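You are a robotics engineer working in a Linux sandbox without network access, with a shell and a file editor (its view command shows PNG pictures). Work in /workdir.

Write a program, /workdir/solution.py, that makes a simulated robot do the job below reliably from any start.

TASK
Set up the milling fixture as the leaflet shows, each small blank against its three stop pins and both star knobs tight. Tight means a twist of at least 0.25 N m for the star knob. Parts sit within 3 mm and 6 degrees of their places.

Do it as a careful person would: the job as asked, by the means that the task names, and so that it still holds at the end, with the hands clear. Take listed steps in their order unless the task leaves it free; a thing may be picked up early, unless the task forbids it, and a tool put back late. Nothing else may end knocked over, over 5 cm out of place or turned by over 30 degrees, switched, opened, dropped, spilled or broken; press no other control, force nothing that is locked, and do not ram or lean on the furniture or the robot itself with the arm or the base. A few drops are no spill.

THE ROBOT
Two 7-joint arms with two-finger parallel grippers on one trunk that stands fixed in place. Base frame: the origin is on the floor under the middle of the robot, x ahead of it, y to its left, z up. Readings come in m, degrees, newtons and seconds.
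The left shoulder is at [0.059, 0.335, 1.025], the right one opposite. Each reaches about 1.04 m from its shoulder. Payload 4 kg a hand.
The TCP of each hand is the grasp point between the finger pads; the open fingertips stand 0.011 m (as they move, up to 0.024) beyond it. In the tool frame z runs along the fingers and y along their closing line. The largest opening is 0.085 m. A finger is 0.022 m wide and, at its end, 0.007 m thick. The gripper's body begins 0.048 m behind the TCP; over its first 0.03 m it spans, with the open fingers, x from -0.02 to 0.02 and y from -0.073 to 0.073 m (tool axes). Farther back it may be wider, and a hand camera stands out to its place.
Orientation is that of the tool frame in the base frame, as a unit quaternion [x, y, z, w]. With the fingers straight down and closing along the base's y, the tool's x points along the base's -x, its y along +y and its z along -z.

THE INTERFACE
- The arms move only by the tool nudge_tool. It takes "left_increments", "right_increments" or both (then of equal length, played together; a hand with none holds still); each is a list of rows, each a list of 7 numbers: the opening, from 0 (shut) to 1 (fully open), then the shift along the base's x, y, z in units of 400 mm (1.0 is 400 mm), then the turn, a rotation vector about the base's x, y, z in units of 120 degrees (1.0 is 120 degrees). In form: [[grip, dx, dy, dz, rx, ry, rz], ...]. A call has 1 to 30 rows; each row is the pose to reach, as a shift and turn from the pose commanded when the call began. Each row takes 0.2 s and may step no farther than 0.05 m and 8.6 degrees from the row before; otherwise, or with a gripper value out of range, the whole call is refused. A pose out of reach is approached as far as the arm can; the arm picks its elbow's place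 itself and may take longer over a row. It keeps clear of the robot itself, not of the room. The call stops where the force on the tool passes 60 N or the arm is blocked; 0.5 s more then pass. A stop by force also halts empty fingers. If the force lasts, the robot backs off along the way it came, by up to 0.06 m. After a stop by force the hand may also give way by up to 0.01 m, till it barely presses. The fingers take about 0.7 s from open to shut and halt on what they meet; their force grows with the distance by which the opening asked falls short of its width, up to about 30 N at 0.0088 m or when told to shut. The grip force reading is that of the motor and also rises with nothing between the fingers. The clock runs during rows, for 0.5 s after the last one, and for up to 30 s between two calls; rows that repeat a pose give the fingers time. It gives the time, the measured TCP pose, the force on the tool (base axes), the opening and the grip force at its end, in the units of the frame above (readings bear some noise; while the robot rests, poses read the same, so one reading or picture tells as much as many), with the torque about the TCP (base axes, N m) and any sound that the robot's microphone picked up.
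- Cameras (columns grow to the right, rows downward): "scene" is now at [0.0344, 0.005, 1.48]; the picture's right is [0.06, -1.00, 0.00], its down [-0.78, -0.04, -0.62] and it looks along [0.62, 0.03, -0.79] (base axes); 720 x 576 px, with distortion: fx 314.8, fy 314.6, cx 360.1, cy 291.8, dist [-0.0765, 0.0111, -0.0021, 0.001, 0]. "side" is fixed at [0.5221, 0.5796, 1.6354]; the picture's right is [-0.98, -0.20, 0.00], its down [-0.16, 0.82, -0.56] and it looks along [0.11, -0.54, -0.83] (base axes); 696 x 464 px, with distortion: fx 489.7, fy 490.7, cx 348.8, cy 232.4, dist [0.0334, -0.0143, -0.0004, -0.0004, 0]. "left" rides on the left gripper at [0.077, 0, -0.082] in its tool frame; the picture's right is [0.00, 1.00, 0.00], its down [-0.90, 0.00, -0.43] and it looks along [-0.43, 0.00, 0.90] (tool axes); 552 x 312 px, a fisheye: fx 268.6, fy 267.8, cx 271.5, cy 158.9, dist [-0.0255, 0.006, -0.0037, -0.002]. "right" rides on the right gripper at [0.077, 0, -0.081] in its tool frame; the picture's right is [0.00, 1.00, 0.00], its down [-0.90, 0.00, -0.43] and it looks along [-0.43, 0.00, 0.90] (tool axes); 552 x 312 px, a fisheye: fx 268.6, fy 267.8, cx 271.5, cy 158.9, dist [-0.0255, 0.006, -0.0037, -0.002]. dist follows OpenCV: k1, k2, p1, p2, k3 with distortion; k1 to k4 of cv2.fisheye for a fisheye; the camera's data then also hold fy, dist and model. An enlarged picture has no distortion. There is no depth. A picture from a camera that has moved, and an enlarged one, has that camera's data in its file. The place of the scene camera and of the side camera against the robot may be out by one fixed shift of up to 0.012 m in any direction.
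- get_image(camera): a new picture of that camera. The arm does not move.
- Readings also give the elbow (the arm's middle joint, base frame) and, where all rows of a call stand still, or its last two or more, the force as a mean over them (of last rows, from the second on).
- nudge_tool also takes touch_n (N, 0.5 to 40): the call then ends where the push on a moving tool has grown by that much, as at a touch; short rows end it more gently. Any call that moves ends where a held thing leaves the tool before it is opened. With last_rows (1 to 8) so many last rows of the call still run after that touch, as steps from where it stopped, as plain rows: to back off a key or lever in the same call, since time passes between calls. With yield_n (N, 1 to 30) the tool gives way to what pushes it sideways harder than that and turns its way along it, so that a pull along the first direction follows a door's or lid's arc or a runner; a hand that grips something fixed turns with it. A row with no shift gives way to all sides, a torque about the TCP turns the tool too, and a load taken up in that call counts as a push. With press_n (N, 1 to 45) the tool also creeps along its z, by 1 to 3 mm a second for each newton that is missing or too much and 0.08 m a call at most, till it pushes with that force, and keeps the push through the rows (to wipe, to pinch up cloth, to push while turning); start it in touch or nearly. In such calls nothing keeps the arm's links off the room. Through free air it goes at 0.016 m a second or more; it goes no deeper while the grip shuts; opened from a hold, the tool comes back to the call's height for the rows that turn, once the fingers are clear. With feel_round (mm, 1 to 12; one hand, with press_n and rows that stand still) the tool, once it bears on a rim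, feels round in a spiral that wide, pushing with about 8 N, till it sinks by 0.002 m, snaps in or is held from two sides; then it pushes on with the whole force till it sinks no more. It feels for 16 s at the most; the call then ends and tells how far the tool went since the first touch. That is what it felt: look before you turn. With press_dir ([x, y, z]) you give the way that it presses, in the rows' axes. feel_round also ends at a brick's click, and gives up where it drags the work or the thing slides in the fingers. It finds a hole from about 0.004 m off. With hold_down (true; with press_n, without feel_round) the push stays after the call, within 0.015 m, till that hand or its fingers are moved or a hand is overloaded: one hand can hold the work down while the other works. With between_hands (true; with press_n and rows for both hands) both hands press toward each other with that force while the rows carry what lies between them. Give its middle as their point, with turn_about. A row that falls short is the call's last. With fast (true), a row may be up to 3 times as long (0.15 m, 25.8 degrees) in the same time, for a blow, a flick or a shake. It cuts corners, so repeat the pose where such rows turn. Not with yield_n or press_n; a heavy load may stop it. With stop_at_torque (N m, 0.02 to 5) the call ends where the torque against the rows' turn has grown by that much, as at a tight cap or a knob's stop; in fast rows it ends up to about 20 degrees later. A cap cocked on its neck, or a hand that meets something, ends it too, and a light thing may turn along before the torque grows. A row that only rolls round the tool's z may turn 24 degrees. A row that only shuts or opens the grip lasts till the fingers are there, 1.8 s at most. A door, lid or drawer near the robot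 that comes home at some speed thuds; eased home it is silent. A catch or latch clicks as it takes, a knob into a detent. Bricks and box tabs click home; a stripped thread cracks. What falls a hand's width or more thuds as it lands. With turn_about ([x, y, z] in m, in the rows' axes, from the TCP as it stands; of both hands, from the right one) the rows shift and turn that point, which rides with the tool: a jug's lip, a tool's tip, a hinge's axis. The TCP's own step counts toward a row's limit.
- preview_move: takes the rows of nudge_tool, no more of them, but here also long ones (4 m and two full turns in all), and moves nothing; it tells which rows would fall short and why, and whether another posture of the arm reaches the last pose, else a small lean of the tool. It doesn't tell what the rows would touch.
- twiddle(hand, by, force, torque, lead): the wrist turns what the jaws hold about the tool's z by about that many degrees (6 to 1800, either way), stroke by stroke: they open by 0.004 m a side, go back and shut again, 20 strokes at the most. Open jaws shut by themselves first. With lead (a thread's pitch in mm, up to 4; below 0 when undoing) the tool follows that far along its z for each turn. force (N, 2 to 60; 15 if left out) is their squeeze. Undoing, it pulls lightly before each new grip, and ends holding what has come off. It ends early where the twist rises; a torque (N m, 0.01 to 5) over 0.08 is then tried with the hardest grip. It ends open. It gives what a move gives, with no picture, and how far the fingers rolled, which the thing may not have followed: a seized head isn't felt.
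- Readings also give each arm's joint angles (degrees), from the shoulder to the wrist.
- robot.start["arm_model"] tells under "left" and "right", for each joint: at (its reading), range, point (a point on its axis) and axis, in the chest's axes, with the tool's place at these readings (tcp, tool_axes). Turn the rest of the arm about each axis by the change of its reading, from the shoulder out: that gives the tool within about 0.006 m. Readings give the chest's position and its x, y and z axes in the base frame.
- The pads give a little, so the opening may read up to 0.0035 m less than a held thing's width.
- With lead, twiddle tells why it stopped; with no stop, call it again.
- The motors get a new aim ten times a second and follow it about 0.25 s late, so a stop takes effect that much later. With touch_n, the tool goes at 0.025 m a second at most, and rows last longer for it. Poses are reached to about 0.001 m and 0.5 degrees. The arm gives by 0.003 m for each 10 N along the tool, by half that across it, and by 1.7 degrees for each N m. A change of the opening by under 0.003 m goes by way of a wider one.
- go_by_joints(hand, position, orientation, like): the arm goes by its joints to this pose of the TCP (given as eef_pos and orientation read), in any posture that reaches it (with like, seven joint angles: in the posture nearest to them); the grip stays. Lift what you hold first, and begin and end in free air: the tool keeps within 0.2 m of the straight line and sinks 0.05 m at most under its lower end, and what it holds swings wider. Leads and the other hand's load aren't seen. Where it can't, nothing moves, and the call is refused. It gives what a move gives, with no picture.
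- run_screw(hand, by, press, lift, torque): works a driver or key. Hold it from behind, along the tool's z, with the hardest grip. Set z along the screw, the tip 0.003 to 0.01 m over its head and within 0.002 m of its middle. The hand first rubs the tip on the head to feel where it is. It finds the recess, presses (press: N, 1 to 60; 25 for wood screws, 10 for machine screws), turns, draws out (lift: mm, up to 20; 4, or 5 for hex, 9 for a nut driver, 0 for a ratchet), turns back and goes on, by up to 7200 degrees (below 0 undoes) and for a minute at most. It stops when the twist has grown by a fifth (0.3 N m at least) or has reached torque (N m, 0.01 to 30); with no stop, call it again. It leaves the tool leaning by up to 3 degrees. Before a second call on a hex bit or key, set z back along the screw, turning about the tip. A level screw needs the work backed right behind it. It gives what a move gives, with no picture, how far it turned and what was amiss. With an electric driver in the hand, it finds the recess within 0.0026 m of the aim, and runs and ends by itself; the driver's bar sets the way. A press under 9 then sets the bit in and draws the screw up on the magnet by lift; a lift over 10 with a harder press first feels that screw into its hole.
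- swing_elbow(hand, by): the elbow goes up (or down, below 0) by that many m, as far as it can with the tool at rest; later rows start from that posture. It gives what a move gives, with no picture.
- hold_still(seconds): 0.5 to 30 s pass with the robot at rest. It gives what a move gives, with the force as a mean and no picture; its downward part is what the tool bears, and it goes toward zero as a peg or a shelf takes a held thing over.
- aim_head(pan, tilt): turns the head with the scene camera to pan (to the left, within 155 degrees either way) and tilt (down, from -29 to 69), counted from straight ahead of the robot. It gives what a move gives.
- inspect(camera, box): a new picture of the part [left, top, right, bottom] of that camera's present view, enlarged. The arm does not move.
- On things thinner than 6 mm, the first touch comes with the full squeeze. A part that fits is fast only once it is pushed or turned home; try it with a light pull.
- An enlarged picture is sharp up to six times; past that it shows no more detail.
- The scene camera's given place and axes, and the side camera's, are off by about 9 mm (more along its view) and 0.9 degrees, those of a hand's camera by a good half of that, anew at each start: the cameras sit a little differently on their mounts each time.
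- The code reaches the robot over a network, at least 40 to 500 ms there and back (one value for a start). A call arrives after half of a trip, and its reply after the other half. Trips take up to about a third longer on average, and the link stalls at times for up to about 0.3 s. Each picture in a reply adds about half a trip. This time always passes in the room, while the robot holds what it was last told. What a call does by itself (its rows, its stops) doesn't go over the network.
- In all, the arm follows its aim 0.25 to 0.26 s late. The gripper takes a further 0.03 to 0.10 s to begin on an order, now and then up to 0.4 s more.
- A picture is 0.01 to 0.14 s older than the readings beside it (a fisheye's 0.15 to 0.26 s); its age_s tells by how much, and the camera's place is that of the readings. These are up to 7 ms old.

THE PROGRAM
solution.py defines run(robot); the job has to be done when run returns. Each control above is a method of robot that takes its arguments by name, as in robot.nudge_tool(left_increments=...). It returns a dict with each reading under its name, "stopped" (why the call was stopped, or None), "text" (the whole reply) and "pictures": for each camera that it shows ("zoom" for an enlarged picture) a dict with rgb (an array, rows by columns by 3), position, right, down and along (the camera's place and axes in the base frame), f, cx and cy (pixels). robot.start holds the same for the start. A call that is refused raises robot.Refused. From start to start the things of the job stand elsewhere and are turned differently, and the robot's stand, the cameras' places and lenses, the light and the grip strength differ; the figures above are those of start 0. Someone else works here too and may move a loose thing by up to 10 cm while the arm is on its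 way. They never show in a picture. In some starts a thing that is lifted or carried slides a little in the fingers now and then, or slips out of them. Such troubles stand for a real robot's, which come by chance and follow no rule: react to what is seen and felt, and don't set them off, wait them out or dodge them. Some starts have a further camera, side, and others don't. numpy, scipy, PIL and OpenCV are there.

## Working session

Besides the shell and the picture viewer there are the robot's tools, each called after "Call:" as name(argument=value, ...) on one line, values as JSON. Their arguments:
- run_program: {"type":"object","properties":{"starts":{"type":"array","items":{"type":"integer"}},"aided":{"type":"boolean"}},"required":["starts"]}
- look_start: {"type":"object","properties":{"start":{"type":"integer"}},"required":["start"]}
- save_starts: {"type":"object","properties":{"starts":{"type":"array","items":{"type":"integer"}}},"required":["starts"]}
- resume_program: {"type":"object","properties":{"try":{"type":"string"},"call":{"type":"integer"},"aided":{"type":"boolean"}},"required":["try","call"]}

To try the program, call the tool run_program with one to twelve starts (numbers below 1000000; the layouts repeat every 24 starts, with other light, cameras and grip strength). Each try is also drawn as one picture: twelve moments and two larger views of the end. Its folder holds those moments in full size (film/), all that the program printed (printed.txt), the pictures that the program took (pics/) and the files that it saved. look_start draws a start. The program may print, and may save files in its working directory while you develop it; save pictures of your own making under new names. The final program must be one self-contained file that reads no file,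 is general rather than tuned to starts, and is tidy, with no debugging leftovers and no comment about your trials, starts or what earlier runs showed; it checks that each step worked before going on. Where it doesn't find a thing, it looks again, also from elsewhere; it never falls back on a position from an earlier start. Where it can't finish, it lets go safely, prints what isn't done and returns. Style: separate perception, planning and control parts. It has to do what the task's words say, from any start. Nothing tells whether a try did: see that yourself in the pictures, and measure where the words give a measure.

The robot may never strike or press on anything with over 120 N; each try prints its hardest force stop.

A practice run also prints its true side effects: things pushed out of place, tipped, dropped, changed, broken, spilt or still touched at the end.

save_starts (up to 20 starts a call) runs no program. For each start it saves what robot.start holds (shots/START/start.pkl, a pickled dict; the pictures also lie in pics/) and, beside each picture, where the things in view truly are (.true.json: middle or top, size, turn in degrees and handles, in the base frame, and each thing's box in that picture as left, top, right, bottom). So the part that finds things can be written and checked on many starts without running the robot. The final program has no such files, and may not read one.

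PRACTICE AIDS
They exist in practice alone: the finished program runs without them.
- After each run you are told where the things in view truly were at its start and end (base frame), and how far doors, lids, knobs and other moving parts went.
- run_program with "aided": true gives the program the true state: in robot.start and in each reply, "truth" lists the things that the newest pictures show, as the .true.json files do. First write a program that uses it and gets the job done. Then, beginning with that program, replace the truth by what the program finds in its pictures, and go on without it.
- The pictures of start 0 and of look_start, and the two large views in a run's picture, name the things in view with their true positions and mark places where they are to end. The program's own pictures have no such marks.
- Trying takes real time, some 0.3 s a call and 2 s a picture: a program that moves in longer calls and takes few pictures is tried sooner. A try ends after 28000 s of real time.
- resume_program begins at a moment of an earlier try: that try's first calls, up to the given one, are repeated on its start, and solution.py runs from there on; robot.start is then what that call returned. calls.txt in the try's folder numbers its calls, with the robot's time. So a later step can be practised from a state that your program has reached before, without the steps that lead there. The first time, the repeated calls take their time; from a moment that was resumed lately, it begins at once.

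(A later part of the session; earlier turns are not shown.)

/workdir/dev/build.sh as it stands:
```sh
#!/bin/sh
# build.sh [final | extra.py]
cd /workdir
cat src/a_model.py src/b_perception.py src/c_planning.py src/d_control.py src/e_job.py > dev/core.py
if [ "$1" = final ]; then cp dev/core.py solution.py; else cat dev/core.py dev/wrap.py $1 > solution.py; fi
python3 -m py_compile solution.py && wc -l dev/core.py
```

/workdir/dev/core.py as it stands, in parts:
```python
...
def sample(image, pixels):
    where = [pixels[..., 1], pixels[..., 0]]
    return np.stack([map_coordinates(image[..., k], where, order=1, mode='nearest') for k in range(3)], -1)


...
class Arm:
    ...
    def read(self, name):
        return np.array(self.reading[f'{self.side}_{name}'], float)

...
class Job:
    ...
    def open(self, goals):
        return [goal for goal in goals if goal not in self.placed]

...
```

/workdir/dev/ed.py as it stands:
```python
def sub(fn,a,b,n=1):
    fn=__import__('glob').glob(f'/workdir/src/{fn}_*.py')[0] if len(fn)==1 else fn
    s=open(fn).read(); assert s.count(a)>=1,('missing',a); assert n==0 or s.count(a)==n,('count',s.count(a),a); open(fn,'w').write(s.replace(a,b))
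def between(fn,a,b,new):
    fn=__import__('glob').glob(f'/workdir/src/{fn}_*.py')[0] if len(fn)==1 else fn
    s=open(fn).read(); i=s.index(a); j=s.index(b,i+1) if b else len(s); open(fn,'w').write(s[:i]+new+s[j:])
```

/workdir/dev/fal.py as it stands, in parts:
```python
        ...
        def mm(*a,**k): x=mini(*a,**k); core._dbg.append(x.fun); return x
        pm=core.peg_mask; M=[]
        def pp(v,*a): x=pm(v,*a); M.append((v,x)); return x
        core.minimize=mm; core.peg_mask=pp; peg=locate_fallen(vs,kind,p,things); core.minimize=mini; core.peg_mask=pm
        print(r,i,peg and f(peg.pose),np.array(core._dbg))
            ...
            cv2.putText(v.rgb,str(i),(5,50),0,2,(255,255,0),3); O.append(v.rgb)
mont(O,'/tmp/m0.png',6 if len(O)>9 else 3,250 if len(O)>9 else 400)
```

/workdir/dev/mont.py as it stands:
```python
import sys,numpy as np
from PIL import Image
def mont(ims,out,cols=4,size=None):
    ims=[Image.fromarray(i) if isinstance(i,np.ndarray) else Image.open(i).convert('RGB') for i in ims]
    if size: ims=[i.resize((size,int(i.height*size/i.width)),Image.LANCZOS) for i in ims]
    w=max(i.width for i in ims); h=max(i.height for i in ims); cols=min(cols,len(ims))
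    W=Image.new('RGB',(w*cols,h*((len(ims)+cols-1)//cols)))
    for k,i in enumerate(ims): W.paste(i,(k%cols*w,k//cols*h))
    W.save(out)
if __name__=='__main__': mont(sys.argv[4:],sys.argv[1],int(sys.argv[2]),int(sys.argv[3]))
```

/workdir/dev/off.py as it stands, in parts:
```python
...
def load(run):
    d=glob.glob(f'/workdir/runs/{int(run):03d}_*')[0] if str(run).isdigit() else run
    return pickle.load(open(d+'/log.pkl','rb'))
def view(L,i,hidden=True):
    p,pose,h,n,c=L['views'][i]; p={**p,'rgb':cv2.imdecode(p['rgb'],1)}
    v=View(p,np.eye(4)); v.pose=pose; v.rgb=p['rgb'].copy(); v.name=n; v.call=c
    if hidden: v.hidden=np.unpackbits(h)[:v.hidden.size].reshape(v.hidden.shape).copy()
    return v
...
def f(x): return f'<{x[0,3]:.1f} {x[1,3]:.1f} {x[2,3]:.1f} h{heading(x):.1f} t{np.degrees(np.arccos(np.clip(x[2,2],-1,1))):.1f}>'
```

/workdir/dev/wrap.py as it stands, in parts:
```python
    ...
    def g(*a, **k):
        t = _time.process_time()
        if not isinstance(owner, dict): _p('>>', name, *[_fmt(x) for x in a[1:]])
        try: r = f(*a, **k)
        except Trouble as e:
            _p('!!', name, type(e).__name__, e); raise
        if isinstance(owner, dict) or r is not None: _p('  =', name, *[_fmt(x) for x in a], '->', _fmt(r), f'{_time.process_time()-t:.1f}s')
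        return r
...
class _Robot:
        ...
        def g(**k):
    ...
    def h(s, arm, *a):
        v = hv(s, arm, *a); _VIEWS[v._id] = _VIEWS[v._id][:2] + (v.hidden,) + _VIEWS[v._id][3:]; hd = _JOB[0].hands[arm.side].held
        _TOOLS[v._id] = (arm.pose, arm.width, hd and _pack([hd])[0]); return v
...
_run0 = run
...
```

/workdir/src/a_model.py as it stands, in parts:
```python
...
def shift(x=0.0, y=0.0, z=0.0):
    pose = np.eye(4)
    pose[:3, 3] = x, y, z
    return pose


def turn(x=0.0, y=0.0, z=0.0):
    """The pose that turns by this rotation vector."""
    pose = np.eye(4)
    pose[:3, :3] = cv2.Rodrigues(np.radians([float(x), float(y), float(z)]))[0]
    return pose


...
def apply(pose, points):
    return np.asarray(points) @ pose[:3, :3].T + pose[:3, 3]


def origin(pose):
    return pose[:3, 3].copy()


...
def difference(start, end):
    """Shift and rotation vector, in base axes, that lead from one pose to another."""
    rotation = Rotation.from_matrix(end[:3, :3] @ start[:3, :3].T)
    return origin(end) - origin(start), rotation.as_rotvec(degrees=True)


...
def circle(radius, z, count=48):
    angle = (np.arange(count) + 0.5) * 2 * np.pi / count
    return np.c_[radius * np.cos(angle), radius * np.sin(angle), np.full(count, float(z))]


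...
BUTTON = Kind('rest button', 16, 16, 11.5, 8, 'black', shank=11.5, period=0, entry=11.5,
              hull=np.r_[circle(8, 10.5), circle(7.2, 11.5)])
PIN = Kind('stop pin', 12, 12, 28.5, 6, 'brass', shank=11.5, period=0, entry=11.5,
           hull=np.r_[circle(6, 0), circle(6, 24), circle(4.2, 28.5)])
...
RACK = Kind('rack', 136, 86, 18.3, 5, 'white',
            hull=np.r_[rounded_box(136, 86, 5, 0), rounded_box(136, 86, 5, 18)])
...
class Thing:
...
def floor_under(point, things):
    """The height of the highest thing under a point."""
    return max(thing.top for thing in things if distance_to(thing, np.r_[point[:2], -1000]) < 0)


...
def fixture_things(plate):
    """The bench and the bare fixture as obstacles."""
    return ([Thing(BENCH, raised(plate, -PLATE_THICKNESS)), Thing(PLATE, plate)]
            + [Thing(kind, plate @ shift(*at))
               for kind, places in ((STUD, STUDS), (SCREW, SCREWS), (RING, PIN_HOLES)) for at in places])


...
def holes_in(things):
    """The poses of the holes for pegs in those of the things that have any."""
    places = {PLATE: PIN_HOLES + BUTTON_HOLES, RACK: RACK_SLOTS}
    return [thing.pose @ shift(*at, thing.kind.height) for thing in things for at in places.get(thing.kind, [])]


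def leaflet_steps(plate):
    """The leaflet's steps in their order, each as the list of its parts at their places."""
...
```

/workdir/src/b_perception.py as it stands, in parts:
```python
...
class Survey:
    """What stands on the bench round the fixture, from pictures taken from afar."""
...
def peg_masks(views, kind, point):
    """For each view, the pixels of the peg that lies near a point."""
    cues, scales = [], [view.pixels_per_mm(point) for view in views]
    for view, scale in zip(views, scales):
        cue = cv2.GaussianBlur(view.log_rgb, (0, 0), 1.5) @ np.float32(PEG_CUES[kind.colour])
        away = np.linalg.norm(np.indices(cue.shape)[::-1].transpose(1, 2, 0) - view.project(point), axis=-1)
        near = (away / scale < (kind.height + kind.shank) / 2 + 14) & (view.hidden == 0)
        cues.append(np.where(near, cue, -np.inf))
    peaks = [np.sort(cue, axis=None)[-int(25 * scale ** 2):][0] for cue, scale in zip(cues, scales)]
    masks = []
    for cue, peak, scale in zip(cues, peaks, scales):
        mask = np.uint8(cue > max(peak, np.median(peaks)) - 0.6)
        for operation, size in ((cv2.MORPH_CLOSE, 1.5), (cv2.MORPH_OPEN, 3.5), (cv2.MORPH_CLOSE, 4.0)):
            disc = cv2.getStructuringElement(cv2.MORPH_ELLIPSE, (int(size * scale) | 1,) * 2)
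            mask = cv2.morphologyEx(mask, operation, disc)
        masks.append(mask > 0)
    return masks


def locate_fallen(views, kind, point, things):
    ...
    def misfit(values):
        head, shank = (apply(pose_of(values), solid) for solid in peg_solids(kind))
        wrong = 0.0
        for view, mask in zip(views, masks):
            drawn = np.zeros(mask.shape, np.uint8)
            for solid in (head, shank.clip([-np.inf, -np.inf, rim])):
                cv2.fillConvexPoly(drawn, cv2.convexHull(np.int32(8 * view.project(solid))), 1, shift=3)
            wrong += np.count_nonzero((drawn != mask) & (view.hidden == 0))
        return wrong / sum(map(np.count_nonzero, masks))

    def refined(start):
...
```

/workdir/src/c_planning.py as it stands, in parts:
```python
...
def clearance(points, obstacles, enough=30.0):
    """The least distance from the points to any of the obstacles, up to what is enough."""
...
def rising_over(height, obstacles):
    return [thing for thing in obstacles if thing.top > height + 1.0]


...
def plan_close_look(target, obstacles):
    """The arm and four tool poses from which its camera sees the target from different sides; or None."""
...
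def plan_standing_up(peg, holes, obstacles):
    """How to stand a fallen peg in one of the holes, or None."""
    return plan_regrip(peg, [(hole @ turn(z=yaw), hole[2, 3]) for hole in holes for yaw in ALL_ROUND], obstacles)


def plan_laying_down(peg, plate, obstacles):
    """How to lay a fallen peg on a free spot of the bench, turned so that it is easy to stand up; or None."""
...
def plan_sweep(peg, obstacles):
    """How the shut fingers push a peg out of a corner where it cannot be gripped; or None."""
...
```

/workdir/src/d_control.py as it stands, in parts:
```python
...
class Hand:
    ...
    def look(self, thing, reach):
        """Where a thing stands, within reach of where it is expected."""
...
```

```bash
cd /workdir/dev; cat > mc.py <<'EOF'
from off import *
import time
from collections import Counter
rng=np.random.default_rng(int(sys.argv[1])); C=Counter(); N=int(sys.argv[2])
for r in sys.argv[3:]:
    L=load('../runs/'+r); i=[i for i in range(12,17) if L['views'][i][3]=='scene'==L['views'][i+1][3]][-1]
    plate=L['plate']; loose0=Survey([view(L,i,False),view(L,i+1,False)],plate).things; steps=leaflet_steps(plate)
    for n in range(N):
        s=int(rng.random()<0.3); kind=(BUTTON,PIN)[s]; k=rng.integers(6)
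        pegs=[t for t in loose0 if t.kind is kind]; rng.shuffle(pegs)
        loose=[t for t in loose0 if t not in pegs[:k+1] and not (s and t.kind is BUTTON)]; placed=steps[0]*s+steps[s][:k]; goals=steps[s][k:]
        ob=fixture_things(plate)+loose+placed
        def at(p,yaw,down):
            fl=floor_under(p,ob)
            pose=shift(*p[:2],fl+kind.height)@turn(y=180) if down else shift(*p[:2],fl+kind.width/2)@turn(z=yaw)@turn(y=90)@shift(z=-0.3*kind.height)
            pts=apply(pose,np.concatenate([circle(kind.width/2,z,12) for z in np.linspace(0,kind.height,6)]+[circle(4.9,z,12) for z in (-5,-11)]))
            return Thing(kind,pose) if clearance(pts,rising_over(fl,ob))>0 and fl<plate[2,3]+1 else None
        while True:
            u=rng.random(); p=origin(pegs[k].pose)*u+origin(goals[0].pose)*(1-u)+rng.normal(0,15,3); yaw=rng.uniform(0,360); down=not s and rng.random()<0.25
            peg=at(p,yaw,down)
            if peg: break
        for _ in range(0 if down else int(rng.exponential(35))):
            p=p+apply(turn(z=yaw),[0,1,0]); q=at(p,yaw,down)
            if q: peg=q
            elif floor_under(p,ob)>peg.pose[2,3]-9: break
        holes=[h for h in holes_in([t for t in loose if t.kind is RACK])+[g.pose for g in goals] if floor_under(origin(h),ob)<h[2,3]+2]
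        t0=time.time(); look=plan_close_look(origin(peg.pose),ob)
        sl=look and round(np.linalg.norm(origin(look[1][0])-origin(look[1][2]))/2)
        T=plan_standing_up(peg,holes,ob); res='stand'
        if not T: T=plan_laying_down(peg,plate,ob); res='lay'+('_end' if T and T.width>20 else '')
        if not T: T=plan_sweep(peg,ob); res='sweep'
        if not T: res='none'
        C[kind.name,res]+=1; C['look',sl]+=1; dt=time.time()-t0
        if res in('sweep','none') or dt>8 or not look: print(r,kind.name,f(peg.pose),res,T and (T.side,f(peg.pose@T.grip),difference(peg.pose,T.target)[0][:2],round(T.cost,1)),f'{dt:.1f}s',sl,flush=True)
print(sorted(C.items(),key=str))
EOF
(timeout 550 python3 mc.py 1 25 018_start2 018_start5 015_start4 > /tmp/mc1.txt &  timeout 550 python3 mc.py 2 25 018_start9 015_start7 015_start11 > /tmp/mc2.txt; wait); cat /tmp/mc1.txt /tmp/mc2.txt
```

```text
018_start2 rest button <632.8 128.4 748.2 h100.9 t90.0> none None 5.6s 114
018_start2 stop pin <665.7 -217.4 746.2 h144.6 t90.0> sweep ('right', '<645.1 -173.7 768.4 h-0.0 t165.0>', array([ 36.64, -43.66]), np.float64(3.3)) 2.7s 114
018_start2 rest button <749.6 17.4 773.2 h-142.2 t90.0> none None 5.0s 114
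018_start2 stop pin <726.6 -89.6 746.2 h-26.4 t90.0> sweep ('right', '<762.6 -102.3 768.4 h0.0 t165.0>', array([-24.62,  -4.34]), np.float64(8.2)) 3.2s 114
018_start5 stop pin <757.6 15.1 771.1 h-164.4 t90.0> sweep ('right', '<786.2 -5.7 792.4 h60.0 t137.0>', array([-27.71,  16.  ]), np.float64(9.1)) 3.6s 114
018_start5 stop pin <710.1 -102.4 746.1 h171.8 t90.0> sweep ('right', '<734.6 -126.3 768.7 h30.0 t151.0>', array([-20.57,  24.51]), np.float64(8.2)) 4.0s 133
018_start5 rest button <645.2 248.2 748.1 h107.9 t90.0> sweep ('left', '<642.7 209.5 768.4 h-60.0 t165.0>', array([14.36, 39.47]), np.float64(8.8)) 4.1s 114
018_start5 stop pin <730.7 -93.3 746.1 h-165.0 t90.0> sweep ('right', '<750.1 -110.5 768.7 h30.0 t151.0>', array([-21.67,   3.82]), np.float64(1.2)) 1.5s 114
018_start5 rest button <767.6 73.9 773.1 h-98.5 t90.0> sweep ('left', '<729.8 76.0 790.0 h-30.0 t125.0>', array([46.29,  8.16]), np.float64(2.3)) 0.8s 114
018_start5 rest button <634.9 223.9 748.1 h56.6 t90.0> sweep ('left', '<650.0 259.4 768.4 h0.0 t165.0>', array([  0., -57.]), np.float64(2.7)) 1.9s 114
018_start5 stop pin <725.6 -29.4 771.1 h31.4 t90.0> sweep ('left', '<689.5 -26.7 793.7 h-60.0 t151.0>', array([56.13, -9.9 ]), np.float64(5.3)) 2.7s 114
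018_start5 rest button <734.0 24.2 773.1 h-144.7 t90.0> sweep ('right', '<736.1 -26.4 790.0 h90.0 t125.0>', array([-19.5 ,  53.56]), np.float64(11.1)) 1.6s 114
015_start4 rest button <644.2 123.2 773.7 h75.9 t90.0> sweep ('right', '<623.1 151.6 791.9 h30.0 t137.0>', array([ 36.64, -43.66]), np.float64(6.4)) 1.1s 114
015_start4 rest button <672.0 248.3 748.7 h-69.8 t90.0> sweep ('left', '<655.9 213.3 767.9 h-0.0 t137.0>', array([ 0., 57.]), np.float64(4.0)) 1.1s 114
[(('look', 114), 74), (('look', 133), 1), (('rest button', 'lay'), 32), (('rest button', 'lay_end'), 6), (('rest button', 'none'), 2), (('rest button', 'stand'), 12), (('rest button', 'sweep'), 6), (('stop pin', 'lay'), 4), (('stop pin', 'lay_end'), 2), (('stop pin', 'stand'), 5), (('stop pin', 'sweep'), 6)]
018_start9 stop pin <758.8 61.6 771.2 h54.0 t90.0> none None 3.4s 114
018_start9 rest button <585.4 191.3 748.2 h35.8 t90.0> sweep ('left', '<614.4 188.9 768.4 h-60.0 t165.0>', array([-40.7, -23.5]), np.float64(3.8)) 2.2s 114
018_start9 stop pin <733.4 20.6 771.2 h75.3 t90.0> sweep ('left', '<738.6 69.8 792.4 h-90.0 t137.0>', array([ -7.52, -20.67]), np.float64(12.2)) 7.3s 114
018_start9 rest button <662.2 170.5 748.2 h138.8 t90.0> sweep ('left', '<613.0 162.5 765.1 h0.0 t125.0>', array([49.36, 28.5 ]), np.float64(7.3)) 2.0s 114
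018_start9 stop pin <853.0 101.1 746.2 h-122.7 t90.0> sweep ('left', '<849.2 62.4 768.7 h-30.0 t151.0>', array([-16.07,  44.17]), np.float64(6.3)) 0.7s 156
015_start7 stop pin <720.2 10.6 771.0 h117.0 t90.0> none None 5.7s 114
015_start7 stop pin <652.0 -131.5 746.0 h-67.7 t90.0> sweep ('right', '<666.3 -111.1 768.6 h90.0 t151.0>', array([ -7.52, -20.67]), np.float64(10.7)) 1.5s 114
015_start7 stop pin <606.0 -133.0 764.3 h-80.7 t90.0> sweep ('right', '<636.1 -132.7 783.6 h-0.0 t165.0>', array([-39.39,   6.95]), np.float64(4.5)) 2.6s 114
015_start7 rest button <768.9 180.4 748.0 h-116.1 t90.0> sweep ('left', '<724.3 187.0 767.3 h-30.0 t137.0>', array([56.13,  9.9 ]), np.float64(1.9)) 2.7s 114
015_start11 stop pin <673.9 -12.2 771.6 h-5.7 t90.0> sweep ('right', '<646.3 14.6 790.5 h30.0 t125.0>', array([ 19.5 , -53.56]), np.float64(2.7)) 1.5s 114
015_start11 rest button <636.9 116.5 752.1 h180.0 t180.0> sweep ('right', '<622.3 75.8 765.5 h60.0 t125.0>', array([ 0., 42.]), np.float64(13.9)) 8.8s 114
015_start11 stop pin <661.2 -91.2 746.6 h11.0 t90.0> sweep ('left', '<629.4 -96.7 768.8 h-60.0 t165.0>', array([56.13, -9.9 ]), np.float64(6.3)) 3.3s 114
[(('look', 114), 74), (('look', 156), 1), (('rest button', 'lay'), 31), (('rest button', 'lay_end'), 6), (('rest button', 'stand'), 11), (('rest button', 'sweep'), 4), (('stop pin', 'lay'), 6), (('stop pin', 'lay_end'), 4), (('stop pin', 'none'), 2), (('stop pin', 'stand'), 5), (('stop pin', 'sweep'), 6)]
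```

```bash
cd /workdir/dev; cat > drop1.py <<'EOF'
def _main(robot):
    _DROP.update({BUTTON: list(_RNG.permutation([1,1,0,0,0,0])), PIN: list(_RNG.permutation([1,0,0,0,0,0]))})
    _run0(robot)
EOF
sed -i 's/for k in range(3)\]/for k in range(4)]/' fal.py
python3 - <<'EOF'
s=open('fal.py').read()
s=s.replace("pm=core.peg_mask;","pm=core.peg_masks;").replace("def pp(v,*a): x=pm(v,*a); M.append((v,x)); return x","def pp(v,*a): x=pm(v,*a); M.extend(zip(v,x)); return x").replace("core.peg_mask=","core.peg_masks=").replace("M[-3:]","M").replace("range(4)]","range(3 if int(r[:3])<19 else 4)]").replace("6 if len(O)>9 else 3,250 if len(O)>9 else 400","8 if len(O)>12 else 4,200 if len(O)>12 else 330")
open('fal.py','w').write(s)
EOF
./build.sh dev/drop1.py; python3 fal.py 018_start2:65,77,101 018_start5:20,26,38,153,160,122 018_start9:111,123; python3 -m pyflakes core.py 2>/dev/null
```

```text
1724 dev/core.py
018_start2 65 <784.3 113.5 771.1 h-112.5 t90.0> [0.18 0.12 0.18 0.18 0.12 0.59 0.59 0.18]
018_start2 77 <784.0 113.3 771.1 h-112.1 t90.0> [0.18 0.13 0.18 0.19 0.12 0.59 0.58 0.18]
018_start2 101 <783.9 113.2 771.1 h-112.1 t90.0> [0.18 0.18 0.12 0.12 0.18 0.59 0.59 0.18]
018_start5 20 <731.7 43.5 770.1 h121.0 t90.0> [0.1  0.1  0.1  0.1  0.1  0.32 0.32 0.31]
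018_start5 26 <740.4 79.7 776.6 h106.1 t180.0> [0.37 0.36 0.37 0.36 0.36 0.37 0.37 0.37]
018_start5 38 <721.9 93.8 772.5 h-1.9 t180.0> [0.09 0.1  0.1  0.1  0.11 0.1  0.09 0.1 ]
018_start5 122 <687.9 -32.5 783.0 h107.9 t180.0> [0.36 0.29 0.35 0.29 0.35 0.36 0.29 0.36]
018_start5 153 <788.6 -88.5 746.1 h177.9 t90.0> [0.08 0.08 0.13 0.12 0.08 0.26 0.09 0.12]
018_start5 160 <788.7 -88.5 746.1 h-1.8 t90.0> [0.07 0.07 0.12 0.12 0.18 0.12 0.18 0.12]
018_start9 111 <599.9 -214.8 764.4 h-98.4 t90.0> [0.12 0.17 0.12 0.12 0.17 0.66 0.66 0.17]
018_start9 123 <688.6 -31.3 781.4 h-107.6 t180.0> [0.36 0.28 0.35 0.29 0.34 0.36 0.28 0.35]
```

```bash
cd /workdir/dev; python3 - <<'EOF'
from ed import *
sub('b','''        return wrong / sum(map(np.count_nonzero, masks))
''','''        return wrong / sum(map(np.count_nonzero, masks)) + 0.03 * max(0.0, rim - 1 - head[:, 2].min())
''')
EOF
./build.sh dev/drop1.py; python3 fal.py 018_start5:26,38,122 018_start9:123
```

```text
1724 dev/core.py
018_start5 26 <740.4 79.7 776.6 h106.1 t180.0> [0.37 0.36 0.37 0.36 0.36 0.37 0.37 0.37]
018_start5 38 <721.8 93.9 764.2 h-172.9 t0.0> [0.12 0.12 0.12 0.12 0.12 0.12 0.16 0.16]
018_start5 122 <687.7 -33.8 765.0 h84.5 t0.0> [0.36 0.57 0.36 0.57 0.36 0.36 0.57 0.59]
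018_start9 123 <687.7 -31.8 764.6 h-74.7 t0.0> [0.35 0.6  0.35 0.6  0.35 0.35 0.6  0.6 ]
```

View /tmp/m0.png

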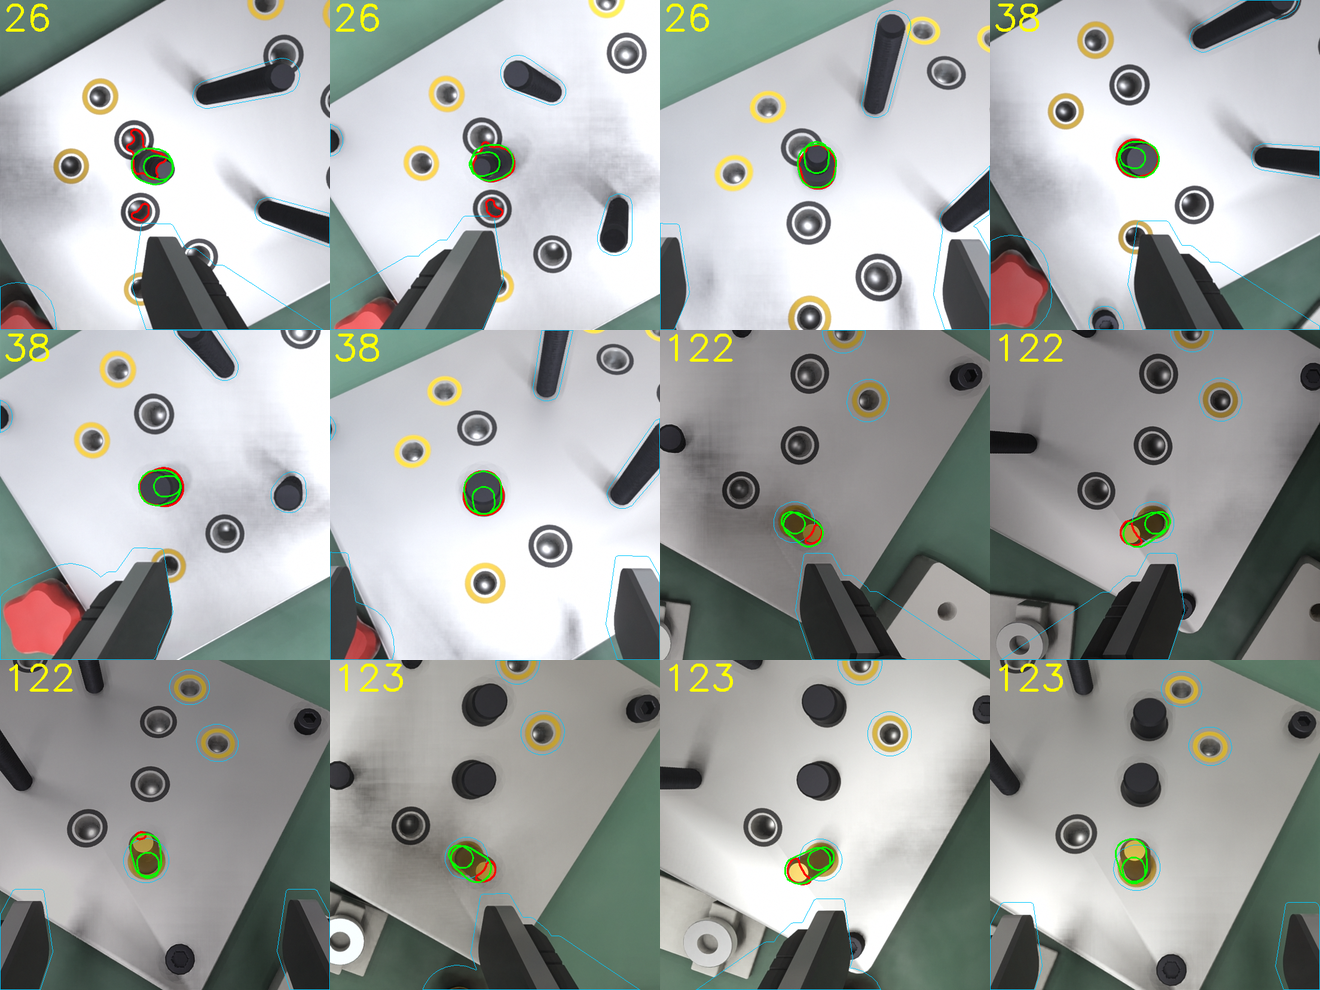

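```bash
cd /workdir/dev; python3 - <<'EOF'
from ed import *
sub('b','''        masks.append(mask > 0)
''','''        labels = cv2.connectedComponents(mask)[1]
        areas = np.bincount(labels.ravel(), mask.ravel())
        masks.append(areas[labels] > 0.3 * areas.max())
''')
EOF
./build.sh dev/drop1.py; python3 fal.py 018_start5:26,38,122,104,153 018_start9:123 018_start2:65
```

```text
1726 dev/core.py
018_start5 26 <740.4 79.8 776.6 h152.2 t180.0> [0.34 0.34 0.29 0.3  0.31 0.3  0.29 0.3 ]
018_start5 38 <721.8 93.9 764.2 h-172.9 t0.0> [0.12 0.12 0.12 0.12 0.12 0.12 0.16 0.16]
018_start5 104 <689.8 87.0 771.1 h74.6 t90.0> [0.21 0.21 0.15 0.21 0.15 0.58 0.59 0.21]
018_start5 122 <687.7 -33.8 765.0 h84.5 t0.0> [0.36 0.57 0.36 0.57 0.36 0.36 0.57 0.59]
018_start5 153 <788.6 -88.5 746.1 h177.9 t90.0> [0.08 0.08 0.13 0.12 0.08 0.26 0.09 0.12]
018_start9 123 <687.7 -31.8 764.6 h-74.7 t0.0> [0.35 0.6  0.35 0.6  0.35 0.35 0.6  0.6 ]
018_start2 65 <784.3 113.5 771.1 h-112.5 t90.0> [0.18 0.12 0.18 0.18 0.12 0.59 0.59 0.18]
```

Call:
run_program(starts=[2,5,6,7,9,11], aided=true)

```text
start 2: the program ran to its end; ended at 788 s after 422 calls; force stops 0; side effects: fx button0 on the floor; picture: runs/019_start2/film.png
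truly, at the start (base frame, m): rest button middle [0.577, 0.335, 0.759], turned -82.0 degrees; rest button middle [0.583, 0.29, 0.759], turned -82.0 degrees; rest button middle [0.59, 0.244, 0.759], turned -82.0 degrees; rest button middle [0.622, 0.342, 0.759], turned -82.0 degrees; rest button middle [0.629, 0.296, 0.759], turned -82.0 degrees; rest button middle [0.635, 0.251, 0.759], turned -82.0 degrees; stop pin middle [0.564, -0.178, 0.767], turned -76.0 degrees; stop pin middle [0.575, -0.223, 0.767], turned -76.0 degrees; stop pin middle [0.586, -0.268, 0.767], turned -76.0 degrees; stop pin middle [0.608, -0.167, 0.767], turned -76.0 degrees; stop pin middle [0.62, -0.212, 0.767], turned -76.0 degrees; stop pin middle [0.631, -0.256, 0.767], turned -76.0 degrees; small blank middle [0.772, 0.183, 0.75], turned -91.0 degrees; bridge clamp middle [0.766, 0.341, 0.747], turned 30.0 degrees; thick washer middle [0.553, 0.047, 0.754], turned -92.0 degrees; small blank middle [0.773, -0.157, 0.75], turned -105.0 degrees
truly, at the end (base frame, m): rest button middle [0.551, 0.973, 0.008], turned 50.0 degrees; rest button middle [0.723, 0.094, 0.765], turned -78.0 degrees; rest button middle [0.755, 0.0, 0.765], turned -119.0 degrees; rest button middle [0.755, 0.08, 0.765], turned -120.0 degrees; rest button middle [0.689, 0.0, 0.765], turned -60.0 degrees; rest button middle [0.723, -0.014, 0.765], turned -60.0 degrees; stop pin middle [0.564, -0.178, 0.767], turned -76.0 degrees; stop pin middle [0.575, -0.223, 0.767], turned -76.0 degrees; stop pin middle [0.586, -0.268, 0.767], turned -76.0 degrees; stop pin middle [0.608, -0.167, 0.767], turned -76.0 degrees; stop pin middle [0.62, -0.212, 0.767], turned -76.0 degrees; stop pin middle [0.631, -0.256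, 0.767], turned -76.0 degrees; small blank middle [0.772, 0.183, 0.75], turned -91.0 degrees; bridge clamp middle [0.766, 0.341, 0.747], turned 30.0 degrees; thick washer middle [0.553, 0.047, 0.754], turned -92.0 degrees; small blank middle [0.773, -0.157, 0.75], turned -105.0 degrees
Trying again, as a rest button slipped out of the fingers.
Trying again, as a rest button slipped out of the fingers.
Trying again, as no rest button lies where it can be taken.
Trying again, as no rest button lies where it can be taken.
Trying again, as no rest button lies where it can be taken.
Trying again, as no rest button lies where it can be taken.
Trying again, as no rest button lies where it can be taken.
Trying again, as no rest button lies where it can be taken.
Trying again, as no rest button lies where it can be taken.
Trying again, as no rest button lies where it can be taken.
Trying again, as no rest button lies where it can be taken.
Trying again, as no rest button lies where it can be taken.
Stopped, as a rest button could not be fitted. Not fitted: 1 x rest button, 6 x stop pin, 2 x small blank, 2 x bridge clamp, 2 x thick washer, 2 x star knob
real 658s cpu 113s

start 5: the program ran to its end; ended at 1481 s after 781 calls; force stops 0; side effects: none; picture: runs/019_start5/film.png
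truly, at the start (base frame, m): rest button middle [0.583, 0.333, 0.759], turned -103.0 degrees; rest button middle [0.573, 0.288, 0.759], turned -103.0 degrees; rest button middle [0.563, 0.244, 0.759], turned -103.0 degrees; rest button middle [0.628, 0.323, 0.759], turned -103.0 degrees; rest button middle [0.618, 0.278, 0.759], turned -103.0 degrees; rest button middle [0.608, 0.234, 0.759], turned -103.0 degrees; stop pin middle [0.643, -0.128, 0.767], turned -92.0 degrees; stop pin middle [0.642, -0.174, 0.767], turned -92.0 degrees; stop pin middle [0.64, -0.22, 0.767], turned -92.0 degrees; stop pin middle [0.689, -0.13, 0.767], turned -92.0 degrees; stop pin middle [0.688, -0.176, 0.767], turned -92.0 degrees; stop pin middle [0.686, -0.222, 0.767], turned -92.0 degrees; small blank middle [0.862, 0.225, 0.75], turned -119.0 degrees; bridge clamp middle [0.721, 0.282, 0.747], turned 35.0 degrees; thick washer middle [0.57, 0.054, 0.754], turned -69.0 degrees; small blank middle [0.859, -0.148, 0.75], turned -118.0 degrees
truly, at the end (base frame, m): rest button middle [0.689, 0.0, 0.764], turned 2.0 degrees; rest button middle [0.689, 0.08, 0.764], turned -105.0 degrees; rest button middle [0.723, -0.014, 0.764], turned -123.0 degrees; rest button middle [0.755, 0.08, 0.764], turned 49.0 degrees; rest button middle [0.723, 0.094, 0.764], turned -121.0 degrees; rest button middle [0.755, 0.0, 0.764], turned -136.0 degrees; stop pin middle [0.782, 0.084, 0.773], turned -61.0 degrees; stop pin middle [0.689, 0.113, 0.773], turned -57.0 degrees; stop pin middle [0.759, -0.032, 0.773], turned -88.0 degrees; stop pin middle [0.759, 0.113, 0.773], turned -45.0 degrees; stop pin middle [0.782, -0.004, 0.773], turned -107.0 degrees; stop pin middle [0.689, -0.032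, 0.773], turned -45.0 degrees; small blank middle [0.726, 0.085, 0.786], turned -90.0 degrees; bridge clamp middle [0.756, 0.04, 0.803], turned -90.0 degrees; thick washer middle [0.757, 0.04, 0.812], turned -165.0 degrees; small blank middle [0.726, -0.004, 0.786], turned -90.0 degrees
Trying again, as a rest button slipped out of the fingers.
Trying again, as a rest button slipped out of the fingers.
Trying again, as a rest button slipped out of the fingers.
Trying again, as a stop pin slipped out of the fingers.
The fixture is set up.
real 1225s cpu 98s

start 6: the program ran to its end; ended at 1407 s after 719 calls; force stops 0; side effects: none; picture: runs/019_start6/film.png
truly, at the start (base frame, m): rest button middle [0.611, 0.323, 0.759], turned -101.0 degrees; rest button middle [0.602, 0.278, 0.759], turned -101.0 degrees; rest button middle [0.593, 0.233, 0.759], turned -101.0 degrees; rest button middle [0.656, 0.314, 0.759], turned -101.0 degrees; rest button middle [0.647, 0.269, 0.759], turned -101.0 degrees; rest button middle [0.639, 0.224, 0.759], turned -101.0 degrees; stop pin middle [0.54, -0.139, 0.767], turned -88.0 degrees; stop pin middle [0.542, -0.185, 0.767], turned -88.0 degrees; stop pin middle [0.543, -0.231, 0.767], turned -88.0 degrees; stop pin middle [0.586, -0.138, 0.767], turned -88.0 degrees; stop pin middle [0.587, -0.184, 0.767], turned -88.0 degrees; stop pin middle [0.589, -0.23, 0.767], turned -88.0 degrees; small blank middle [0.794, 0.184, 0.75], turned -98.0 degrees; bridge clamp middle [0.853, 0.286, 0.747], turned 32.0 degrees; thick washer middle [0.585, 0.047, 0.754], turned -104.0 degrees; small blank middle [0.702, -0.149, 0.75], turned -110.0 degrees
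truly, at the end (base frame, m): rest button middle [0.689, 0.0, 0.764], turned -89.0 degrees; rest button middle [0.689, 0.08, 0.764], turned -105.0 degrees; rest button middle [0.723, -0.014, 0.764], turned -141.0 degrees; rest button middle [0.723, 0.094, 0.764], turned 94.0 degrees; rest button middle [0.755, 0.08, 0.764], turned -120.0 degrees; rest button middle [0.755, 0.0, 0.764], turned -135.0 degrees; stop pin middle [0.782, 0.084, 0.773], turned -59.0 degrees; stop pin middle [0.689, 0.113, 0.773], turned -59.0 degrees; stop pin middle [0.759, -0.032, 0.773], turned -89.0 degrees; stop pin middle [0.759, 0.113, 0.773], turned 39.0 degrees; stop pin middle [0.782, -0.004, 0.773], turned -75.0 degrees; stop pin middle [0.689, -0.032, 0.773], turned -45.0 degrees; small blank middle [0.726, -0.004, 0.786], turned -90.0 degrees; bridge clamp middle [0.757, 0.04, 0.803], turned -90.0 degrees; thick washer middle [0.756, 0.04, 0.812], turned -180.0 degrees; small blank middle [0.726, 0.085, 0.786], turned -90.0 degrees
Trying again, as a rest button slipped out of the fingers.
Trying again, as a rest button slipped out of the fingers.
Trying again, as a stop pin slipped out of the fingers.
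The fixture is set up.
real 1074s cpu 80s

start 7: the program ran to its end; ended at 1484 s after 717 calls; force stops 0; side effects: none; picture: runs/019_start7/film.png
truly, at the start (base frame, m): rest button middle [0.642, 0.379, 0.759], turned -93.0 degrees; rest button middle [0.639, 0.333, 0.759], turned -93.0 degrees; rest button middle [0.637, 0.288, 0.759], turned -93.0 degrees; rest button middle [0.688, 0.377, 0.759], turned -93.0 degrees; rest button middle [0.685, 0.331, 0.759], turned -93.0 degrees; rest button middle [0.683, 0.285, 0.759], turned -93.0 degrees; stop pin middle [0.581, -0.16, 0.767], turned -99.0 degrees; stop pin middle [0.574, -0.205, 0.767], turned -99.0 degrees; stop pin middle [0.566, -0.251, 0.767], turned -99.0 degrees; stop pin middle [0.626, -0.167, 0.767], turned -99.0 degrees; stop pin middle [0.619, -0.213, 0.767], turned -99.0 degrees; stop pin middle [0.612, -0.258, 0.767], turned -99.0 degrees; small blank middle [0.888, 0.214, 0.75], turned -126.0 degrees; bridge clamp middle [0.855, 0.343, 0.747], turned -14.0 degrees; thick washer middle [0.595, 0.059, 0.754], turned -121.0 degrees; small blank middle [0.719, -0.162, 0.75], turned -87.0 degrees
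truly, at the end (base frame, m): rest button middle [0.689, 0.08, 0.764], turned -105.0 degrees; rest button middle [0.755, 0.08, 0.764], turned -132.0 degrees; rest button middle [0.723, -0.014, 0.764], turned -75.0 degrees; rest button middle [0.723, 0.094, 0.764], turned -130.0 degrees; rest button middle [0.689, 0.0, 0.765], turned -75.0 degrees; rest button middle [0.755, 0.0, 0.764], turned -75.0 degrees; stop pin middle [0.759, 0.113, 0.773], turned -77.0 degrees; stop pin middle [0.689, -0.033, 0.773], turned -60.0 degrees; stop pin middle [0.689, 0.113, 0.773], turned 101.0 degrees; stop pin middle [0.782, -0.004, 0.773], turned -78.0 degrees; stop pin middle [0.759, -0.032, 0.773], turned -90.0 degrees; stop pin middle [0.781, 0.084, 0.773], turned -59.0 degrees; small blank middle [0.727, -0.004, 0.786], turned -89.0 degrees; bridge clamp middle [0.757, 0.04, 0.803], turned -89.0 degrees; thick washer middle [0.693, 0.04, 0.812], turned -180.0 degrees; small blank middle [0.725, 0.085, 0.786], turned -90.0 degrees
Trying again, as a rest button slipped out of the fingers.
Trying again, as a rest button slipped out of the fingers.
Trying again, as a stop pin slipped out of the fingers.
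The fixture is set up.
real 1185s cpu 69s

start 9: the program ran to its end; ended at 551 s after 290 calls; force stops 0; side effects: none; picture: runs/019_start9/film.png
truly, at the start (base frame, m): rest button middle [0.554, 0.316, 0.759], turned -86.0 degrees; rest button middle [0.557, 0.27, 0.759], turned -86.0 degrees; rest button middle [0.56, 0.224, 0.759], turned -86.0 degrees; rest button middle [0.6, 0.319, 0.759], turned -86.0 degrees; rest button middle [0.603, 0.273, 0.759], turned -86.0 degrees; rest button middle [0.606, 0.228, 0.759], turned -86.0 degrees; stop pin middle [0.602, -0.202, 0.767], turned -66.0 degrees; stop pin middle [0.62, -0.244, 0.767], turned -66.0 degrees; stop pin middle [0.639, -0.287, 0.767], turned -66.0 degrees; stop pin middle [0.644, -0.184, 0.767], turned -66.0 degrees; stop pin middle [0.663, -0.226, 0.767], turned -66.0 degrees; stop pin middle [0.681, -0.268, 0.767], turned -66.0 degrees; small blank middle [0.754, 0.222, 0.75], turned -115.0 degrees; bridge clamp middle [0.715, 0.347, 0.747], turned 2.0 degrees; thick washer middle [0.609, 0.057, 0.754], turned -81.0 degrees; small blank middle [0.842, -0.167, 0.75], turned -98.0 degrees
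truly, at the end (base frame, m): rest button middle [0.689, 0.08, 0.765], turned -105.0 degrees; rest button middle [0.689, 0.0, 0.765], turned -60.0 degrees; rest button middle [0.755, 0.0, 0.765], turned -101.0 degrees; rest button middle [0.723, 0.094, 0.765], turned 69.0 degrees; rest button middle [0.755, 0.08, 0.765], turned -107.0 degrees; rest button middle [0.723, -0.014, 0.765], turned -119.0 degrees; stop pin middle [0.602, -0.202, 0.767], turned -66.0 degrees; stop pin middle [0.582, -0.335, 0.746], turned 90.0 degrees; stop pin middle [0.639, -0.287, 0.767], turned -66.0 degrees; stop pin middle [0.644, -0.184, 0.767], turned -66.0 degrees; stop pin middle [0.663, -0.226, 0.767], turned -66.0 degrees; stop pin middle [0.681, -0.268, 0.767], turned -66.0 degrees; small blank middle [0.754, 0.222, 0.75], turned -115.0 degrees; bridge clamp middle [0.715, 0.347, 0.747], turned 2.0 degrees; thick washer middle [0.609, 0.057, 0.754], turned -81.0 degrees; small blank middle [0.842, -0.167, 0.75], turned -98.0 degrees
Trying again, as a rest button slipped out of the fingers.
Trying again, as a rest button slipped out of the fingers.
Trying again, as a stop pin slipped out of the fingers.
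Trying again, as the right hand was stopped on its way.
Trying again, as the right hand was stopped on its way.
Trying again, as the right hand was stopped on its way.
Trying again, as the right hand was stopped on its way.
Trying again, as the right hand was stopped on its way.
Trying again, as the right hand was stopped on its way.
Trying again, as the right hand was stopped on its way.
Trying again, as the right hand was stopped on its way.
Trying again, as the right hand was stopped on its way.
Trying again, as the right hand was stopped on its way.
Trying again, as the right hand was stopped on its way.
Trying again, as the right hand was stopped on its way.
Stopped, as a stop pin could not be fitted. Not fitted: 6 x stop pin, 2 x small blank, 2 x bridge clamp, 2 x thick washer, 2 x star knob
real 462s cpu 84s

start 11: the program ran to its end; ended at 464 s after 218 calls; force stops 0; side effects: none; picture: runs/019_start11/film.png
truly, at the start (base frame, m): rest button middle [0.556, 0.334, 0.759], turned -81.0 degrees; rest button middle [0.562, 0.288, 0.759], turned -81.0 degrees; rest button middle [0.569, 0.243, 0.759], turned -81.0 degrees; rest button middle [0.601, 0.34, 0.759], turned -81.0 degrees; rest button middle [0.608, 0.295, 0.759], turned -81.0 degrees; rest button middle [0.615, 0.249, 0.759], turned -81.0 degrees; stop pin middle [0.597, -0.183, 0.767], turned -63.0 degrees; stop pin middle [0.618, -0.224, 0.767], turned -63.0 degrees; stop pin middle [0.639, -0.265, 0.767], turned -63.0 degrees; stop pin middle [0.638, -0.162, 0.767], turned -63.0 degrees; stop pin middle [0.659, -0.203, 0.767], turned -63.0 degrees; stop pin middle [0.68, -0.244, 0.767], turned -63.0 degrees; small blank middle [0.729, 0.21, 0.75], turned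 -95.0 degrees; bridge clamp middle [0.725, 0.294, 0.747], turned 3.0 degrees; thick washer middle [0.543, 0.074, 0.754], turned -91.0 degrees; small blank middle [0.825, -0.162, 0.75], turned -90.0 degrees
truly, at the end (base frame, m): rest button middle [0.556, 0.334, 0.759], turned -82.0 degrees; rest button middle [0.723, -0.014, 0.765], turned -62.0 degrees; rest button middle [0.755, 0.0, 0.765], turned -119.0 degrees; rest button middle [0.601, 0.341, 0.759], turned -82.0 degrees; rest button middle [0.548, 0.425, 0.751], turned 18.0 degrees; rest button middle [0.689, 0.0, 0.765], turned -60.0 degrees; stop pin middle [0.597, -0.183, 0.767], turned -63.0 degrees; stop pin middle [0.618, -0.224, 0.767], turned -63.0 degrees; stop pin middle [0.639, -0.265, 0.767], turned -63.0 degrees; stop pin middle [0.638, -0.162, 0.767], turned -63.0 degrees; stop pin middle [0.659, -0.203, 0.767], turned -63.0 degrees; stop pin middle [0.68, -0.244, 0.767], turned -63.0 degrees; small blank middle [0.729, 0.21, 0.75], turned -95.0 degrees; bridge clamp middle [0.725, 0.294, 0.747], turned 3.0 degrees; thick washer middle [0.543, 0.074, 0.754], turned -91.0 degrees; small blank middle [0.825, -0.162, 0.75], turned -90.0 degrees
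Trying again, as a rest button slipped out of the fingers.
Trying again, as the left hand was stopped on its way.
While a part was being put back, the left hand was stopped on its way.
Trying again, as the left hand was stopped on its way.
Trying again, as the left hand was stopped on its way.
Trying again, as the left hand was stopped on its way.
Trying again, as the left hand was stopped on its way.
Trying again, as the left hand was stopped on its way.
Trying again, as the left hand was stopped on its way.
Trying again, as the left hand was stopped on its way.
Trying again, as the left hand was stopped on its way.
Trying again, as the left hand was stopped on its way.
Trying again, as the left hand was stopped on its way.
Trying again, as the left hand was stopped on its way.
Stopped, as a rest button could not be fitted. Not fitted: 3 x rest button, 6 x stop pin, 2 x small blank, 2 x bridge clamp, 2 x thick washer, 2 x star knob
real 363s cpu 61s
```

```bash
cd /workdir/dev; python3 ev.py 019_start{2,5,6,7,9,11} | cut -c1-110 | uniq -f1; cat > p.sh <<'EOF'
#!/bin/sh
awk -v a=$2 -v b=$3 '/^[0-9]+ t/{c=$1} c>=a&&c<=b' /workdir/runs/$1/trace.txt | grep -v '^>> [lpbt]\|^!! [ra]\|settled\|search_peg\|snapshot' | sed "s/{'touch_n': \([0-9.]*\)}/tn\1/; s/{'press_n': \([0-9.]*\)[^}]*}/pr\1/; s/ t[0-9.]* \([lr]\) / \1/; s/  */ /g; s/rest button/B/g; s/stop pin/P/g" | cut -c1-${4:-210}; echo
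EOF
chmod +x p.sh
```

```text
===== 019_start2
65 DROP
66 Trouble a rest button slipped out of the fingers
77    stand r gh180.0 gt20.0 w16 <722 94 768 h-135 t0> c1.73
121 DROP
122 Trouble a rest button slipped out of the fingers
153 v43 B<637 80 759 h65 t37>
153    no plan
189 Trouble no rest button lies where it can be taken
222 v70 B<637 77 759 h100 t75>
222    no plan
222 Trouble no rest button lies where it can be taken
278 v96 B<637 78 761 h101 t78>
278    no plan
278 Trouble no rest button lies where it can be taken
311 v111 B<637 77 762 h100 t90>
311    no plan
311 Trouble no rest button lies where it can be taken
370 v140 B<637 69 762 h100 t79>
370    no plan
370 Trouble no rest button lies where it can be taken
===== 019_start5
49 DROP
50 Trouble a rest button slipped out of the fingers
61    layin l gh-180.0 gt15.0 w16 <574 439 753 h-165 t65> c2.24
83 v28 B<570 439 745 h14 t90>
83    layin l gh-180.0 gt85.0 w16 <574 439 748 h15 t90> c2.22
105    stand l gh0.0 gt60.0 w16 <608 233 763 h-12 t0> c5.71
138 Trouble a rest button slipped out of the fingers
149 v47 B<610 337 766 h50 t90>
149    layin l gh-95.0 gt90.0 w23.00 <574 439 748 h105 t90> c4.06
171 v54 B<572 439 748 h105 t90>
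171    stand l gh-0.0 gt60.0 w16 <608 233 763 h-12 t0> c6.86
196 feel <684.6 -1.6 792.2 h15.3 t23.0> F [-1.1 -0.1  7.3] T [0.06, -0.1, 0.0] w15.5/24   ['the left tool went
205 DROP
206 Trouble a rest button slipped out of the fingers
217    layin l gh-180.0 gt15.0 w16 <574 439 753 h-165 t65> c2.14
239 v73 B<565 438 748 h17 t90>
239    stand l gh0.0 gt60.0 w16 <608 232 763 h-12 t0> c5.71
322 DROP
323 Trouble a stop pin slipped out of the fingers
334 v92 P<690 -26 771 h49 t90>
334    layin l gh-95.0 gt90.0 w40.00 <574 439 746 h105 t90> c9.71
356 v99 P<574 439 746 h-74 t90>
356    stand l gh0.0 gt60.0 w12 <608 232 758 h-12 t0> c5.68
===== 019_start6
49 DROP
50 Trouble a rest button slipped out of the fingers
61 v21 B<584 237 766 h155 t90>
61    stand l gh180.0 gt30.0 w16 <594 233 762 h138 t0> c3.69
116 DROP
117 Trouble a rest button slipped out of the fingers
128 v35 B<725 211 744 h137 t90>
128    no plan
145 v42 B<713 249 748 h135 t90>
145    layin l gh180.0 gt85.0 w16 <574 440 748 h-90 t90> c2.16
171 v49 B<573 441 748 h-89 t90>
171    stand l gh-0.0 gt60.0 w16 <639 226 764 h-11 t0> c7.09
227 DROP
228 Trouble a stop pin slipped out of the fingers
239 v66 P<748 100 771 h58 t90>
239    layin l gh110.0 gt90.0 w40.00 <574 440 746 h105 t90> c4.91
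265 v73 P<573 440 746 h-74 t90>
265    stand l gh0.0 gt60.0 w12 <639 227 758 h-11 t0> c5.47
293 feel <751.7 114.6 802.6 h-15.0 t23.1> F [-0.2 -0.1  6.3] T [-0.01, -0.03, -0.01] w11.5/37  STOP it sank an
===== 019_start7
73 DROP
74 Trouble a rest button slipped out of the fingers
85    stand l gh-0.0 gt20.0 w16 <683 285 761 h-3 t0> c0.99
119 DROP
120 Trouble a rest button slipped out of the fingers
131 v36 B<728 159 772 h-78 t90>
131    layin l gh180.0 gt70.0 w16 <574 440 747 h15 t90> c1.20
154 v43 B<574 442 747 h14 t90>
154    stand l gh0.0 gt60.0 w16 <683 285 763 h-3 t0> c5.71
230 DROP
231 Trouble a stop pin slipped out of the fingers
242 v61 P<599 -94 745 h89 t90>
242    layin r gh-95.0 gt90.0 w40.00 <674 -359 745 h90 t90> c5.63
267 v68 P<677 -359 745 h89 t90>
267    stand r gh-0.0 gt60.0 w12 <612 -257 758 h5 t0> c5.69
===== 019_start9
39 DROP
40 Trouble a rest button slipped out of the fingers
93 DROP
94 Trouble a rest button slipped out of the fingers
105    layin l gh-180.0 gt15.0 w16 <574 439 751 h-165 t65> c3.85
126 v41 B<573 436 748 h15 t90>
126    stand l gh0.0 gt60.0 w16 <606 227 763 h-10 t0> c5.70
165 feel <682.1 81.5 792.2 h-15.0 t29.5> F [-1.8  2.   4.6] T [0.01, 0.01, -0.01] w16.0/35  STOP it sank and b
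178 DROP
179 Trouble a stop pin slipped out of the fingers
190 v57 P<699 -98 746 h-55 t90>
190    layin r gh180.0 gt85.0 w12 <574 -335 746 h0 t90> c3.02
208 Trouble the right hand was stopped on its way
===== 019_start11
47 feel <750.6 -2.6 792.5 h30.1 t22.8> F [-1.9 -0.6  4.5] T [0.0, 0.01, -0.03] w15.4/28  STOP it sank and bear
79 DROP
80 Trouble a rest button slipped out of the fingers
91 v23 B<741 69 773 h-139 t90>
91    layin l gh150.0 gt90.0 w23.00 <574 440 748 h-75 t90> c5.68
114 v30 B<577 441 748 h104 t90>
114    stand l gh0.0 gt60.0 w16 <563 289 763 h-6 t0> c6.69
121 Trouble the left hand was stopped on its way
```

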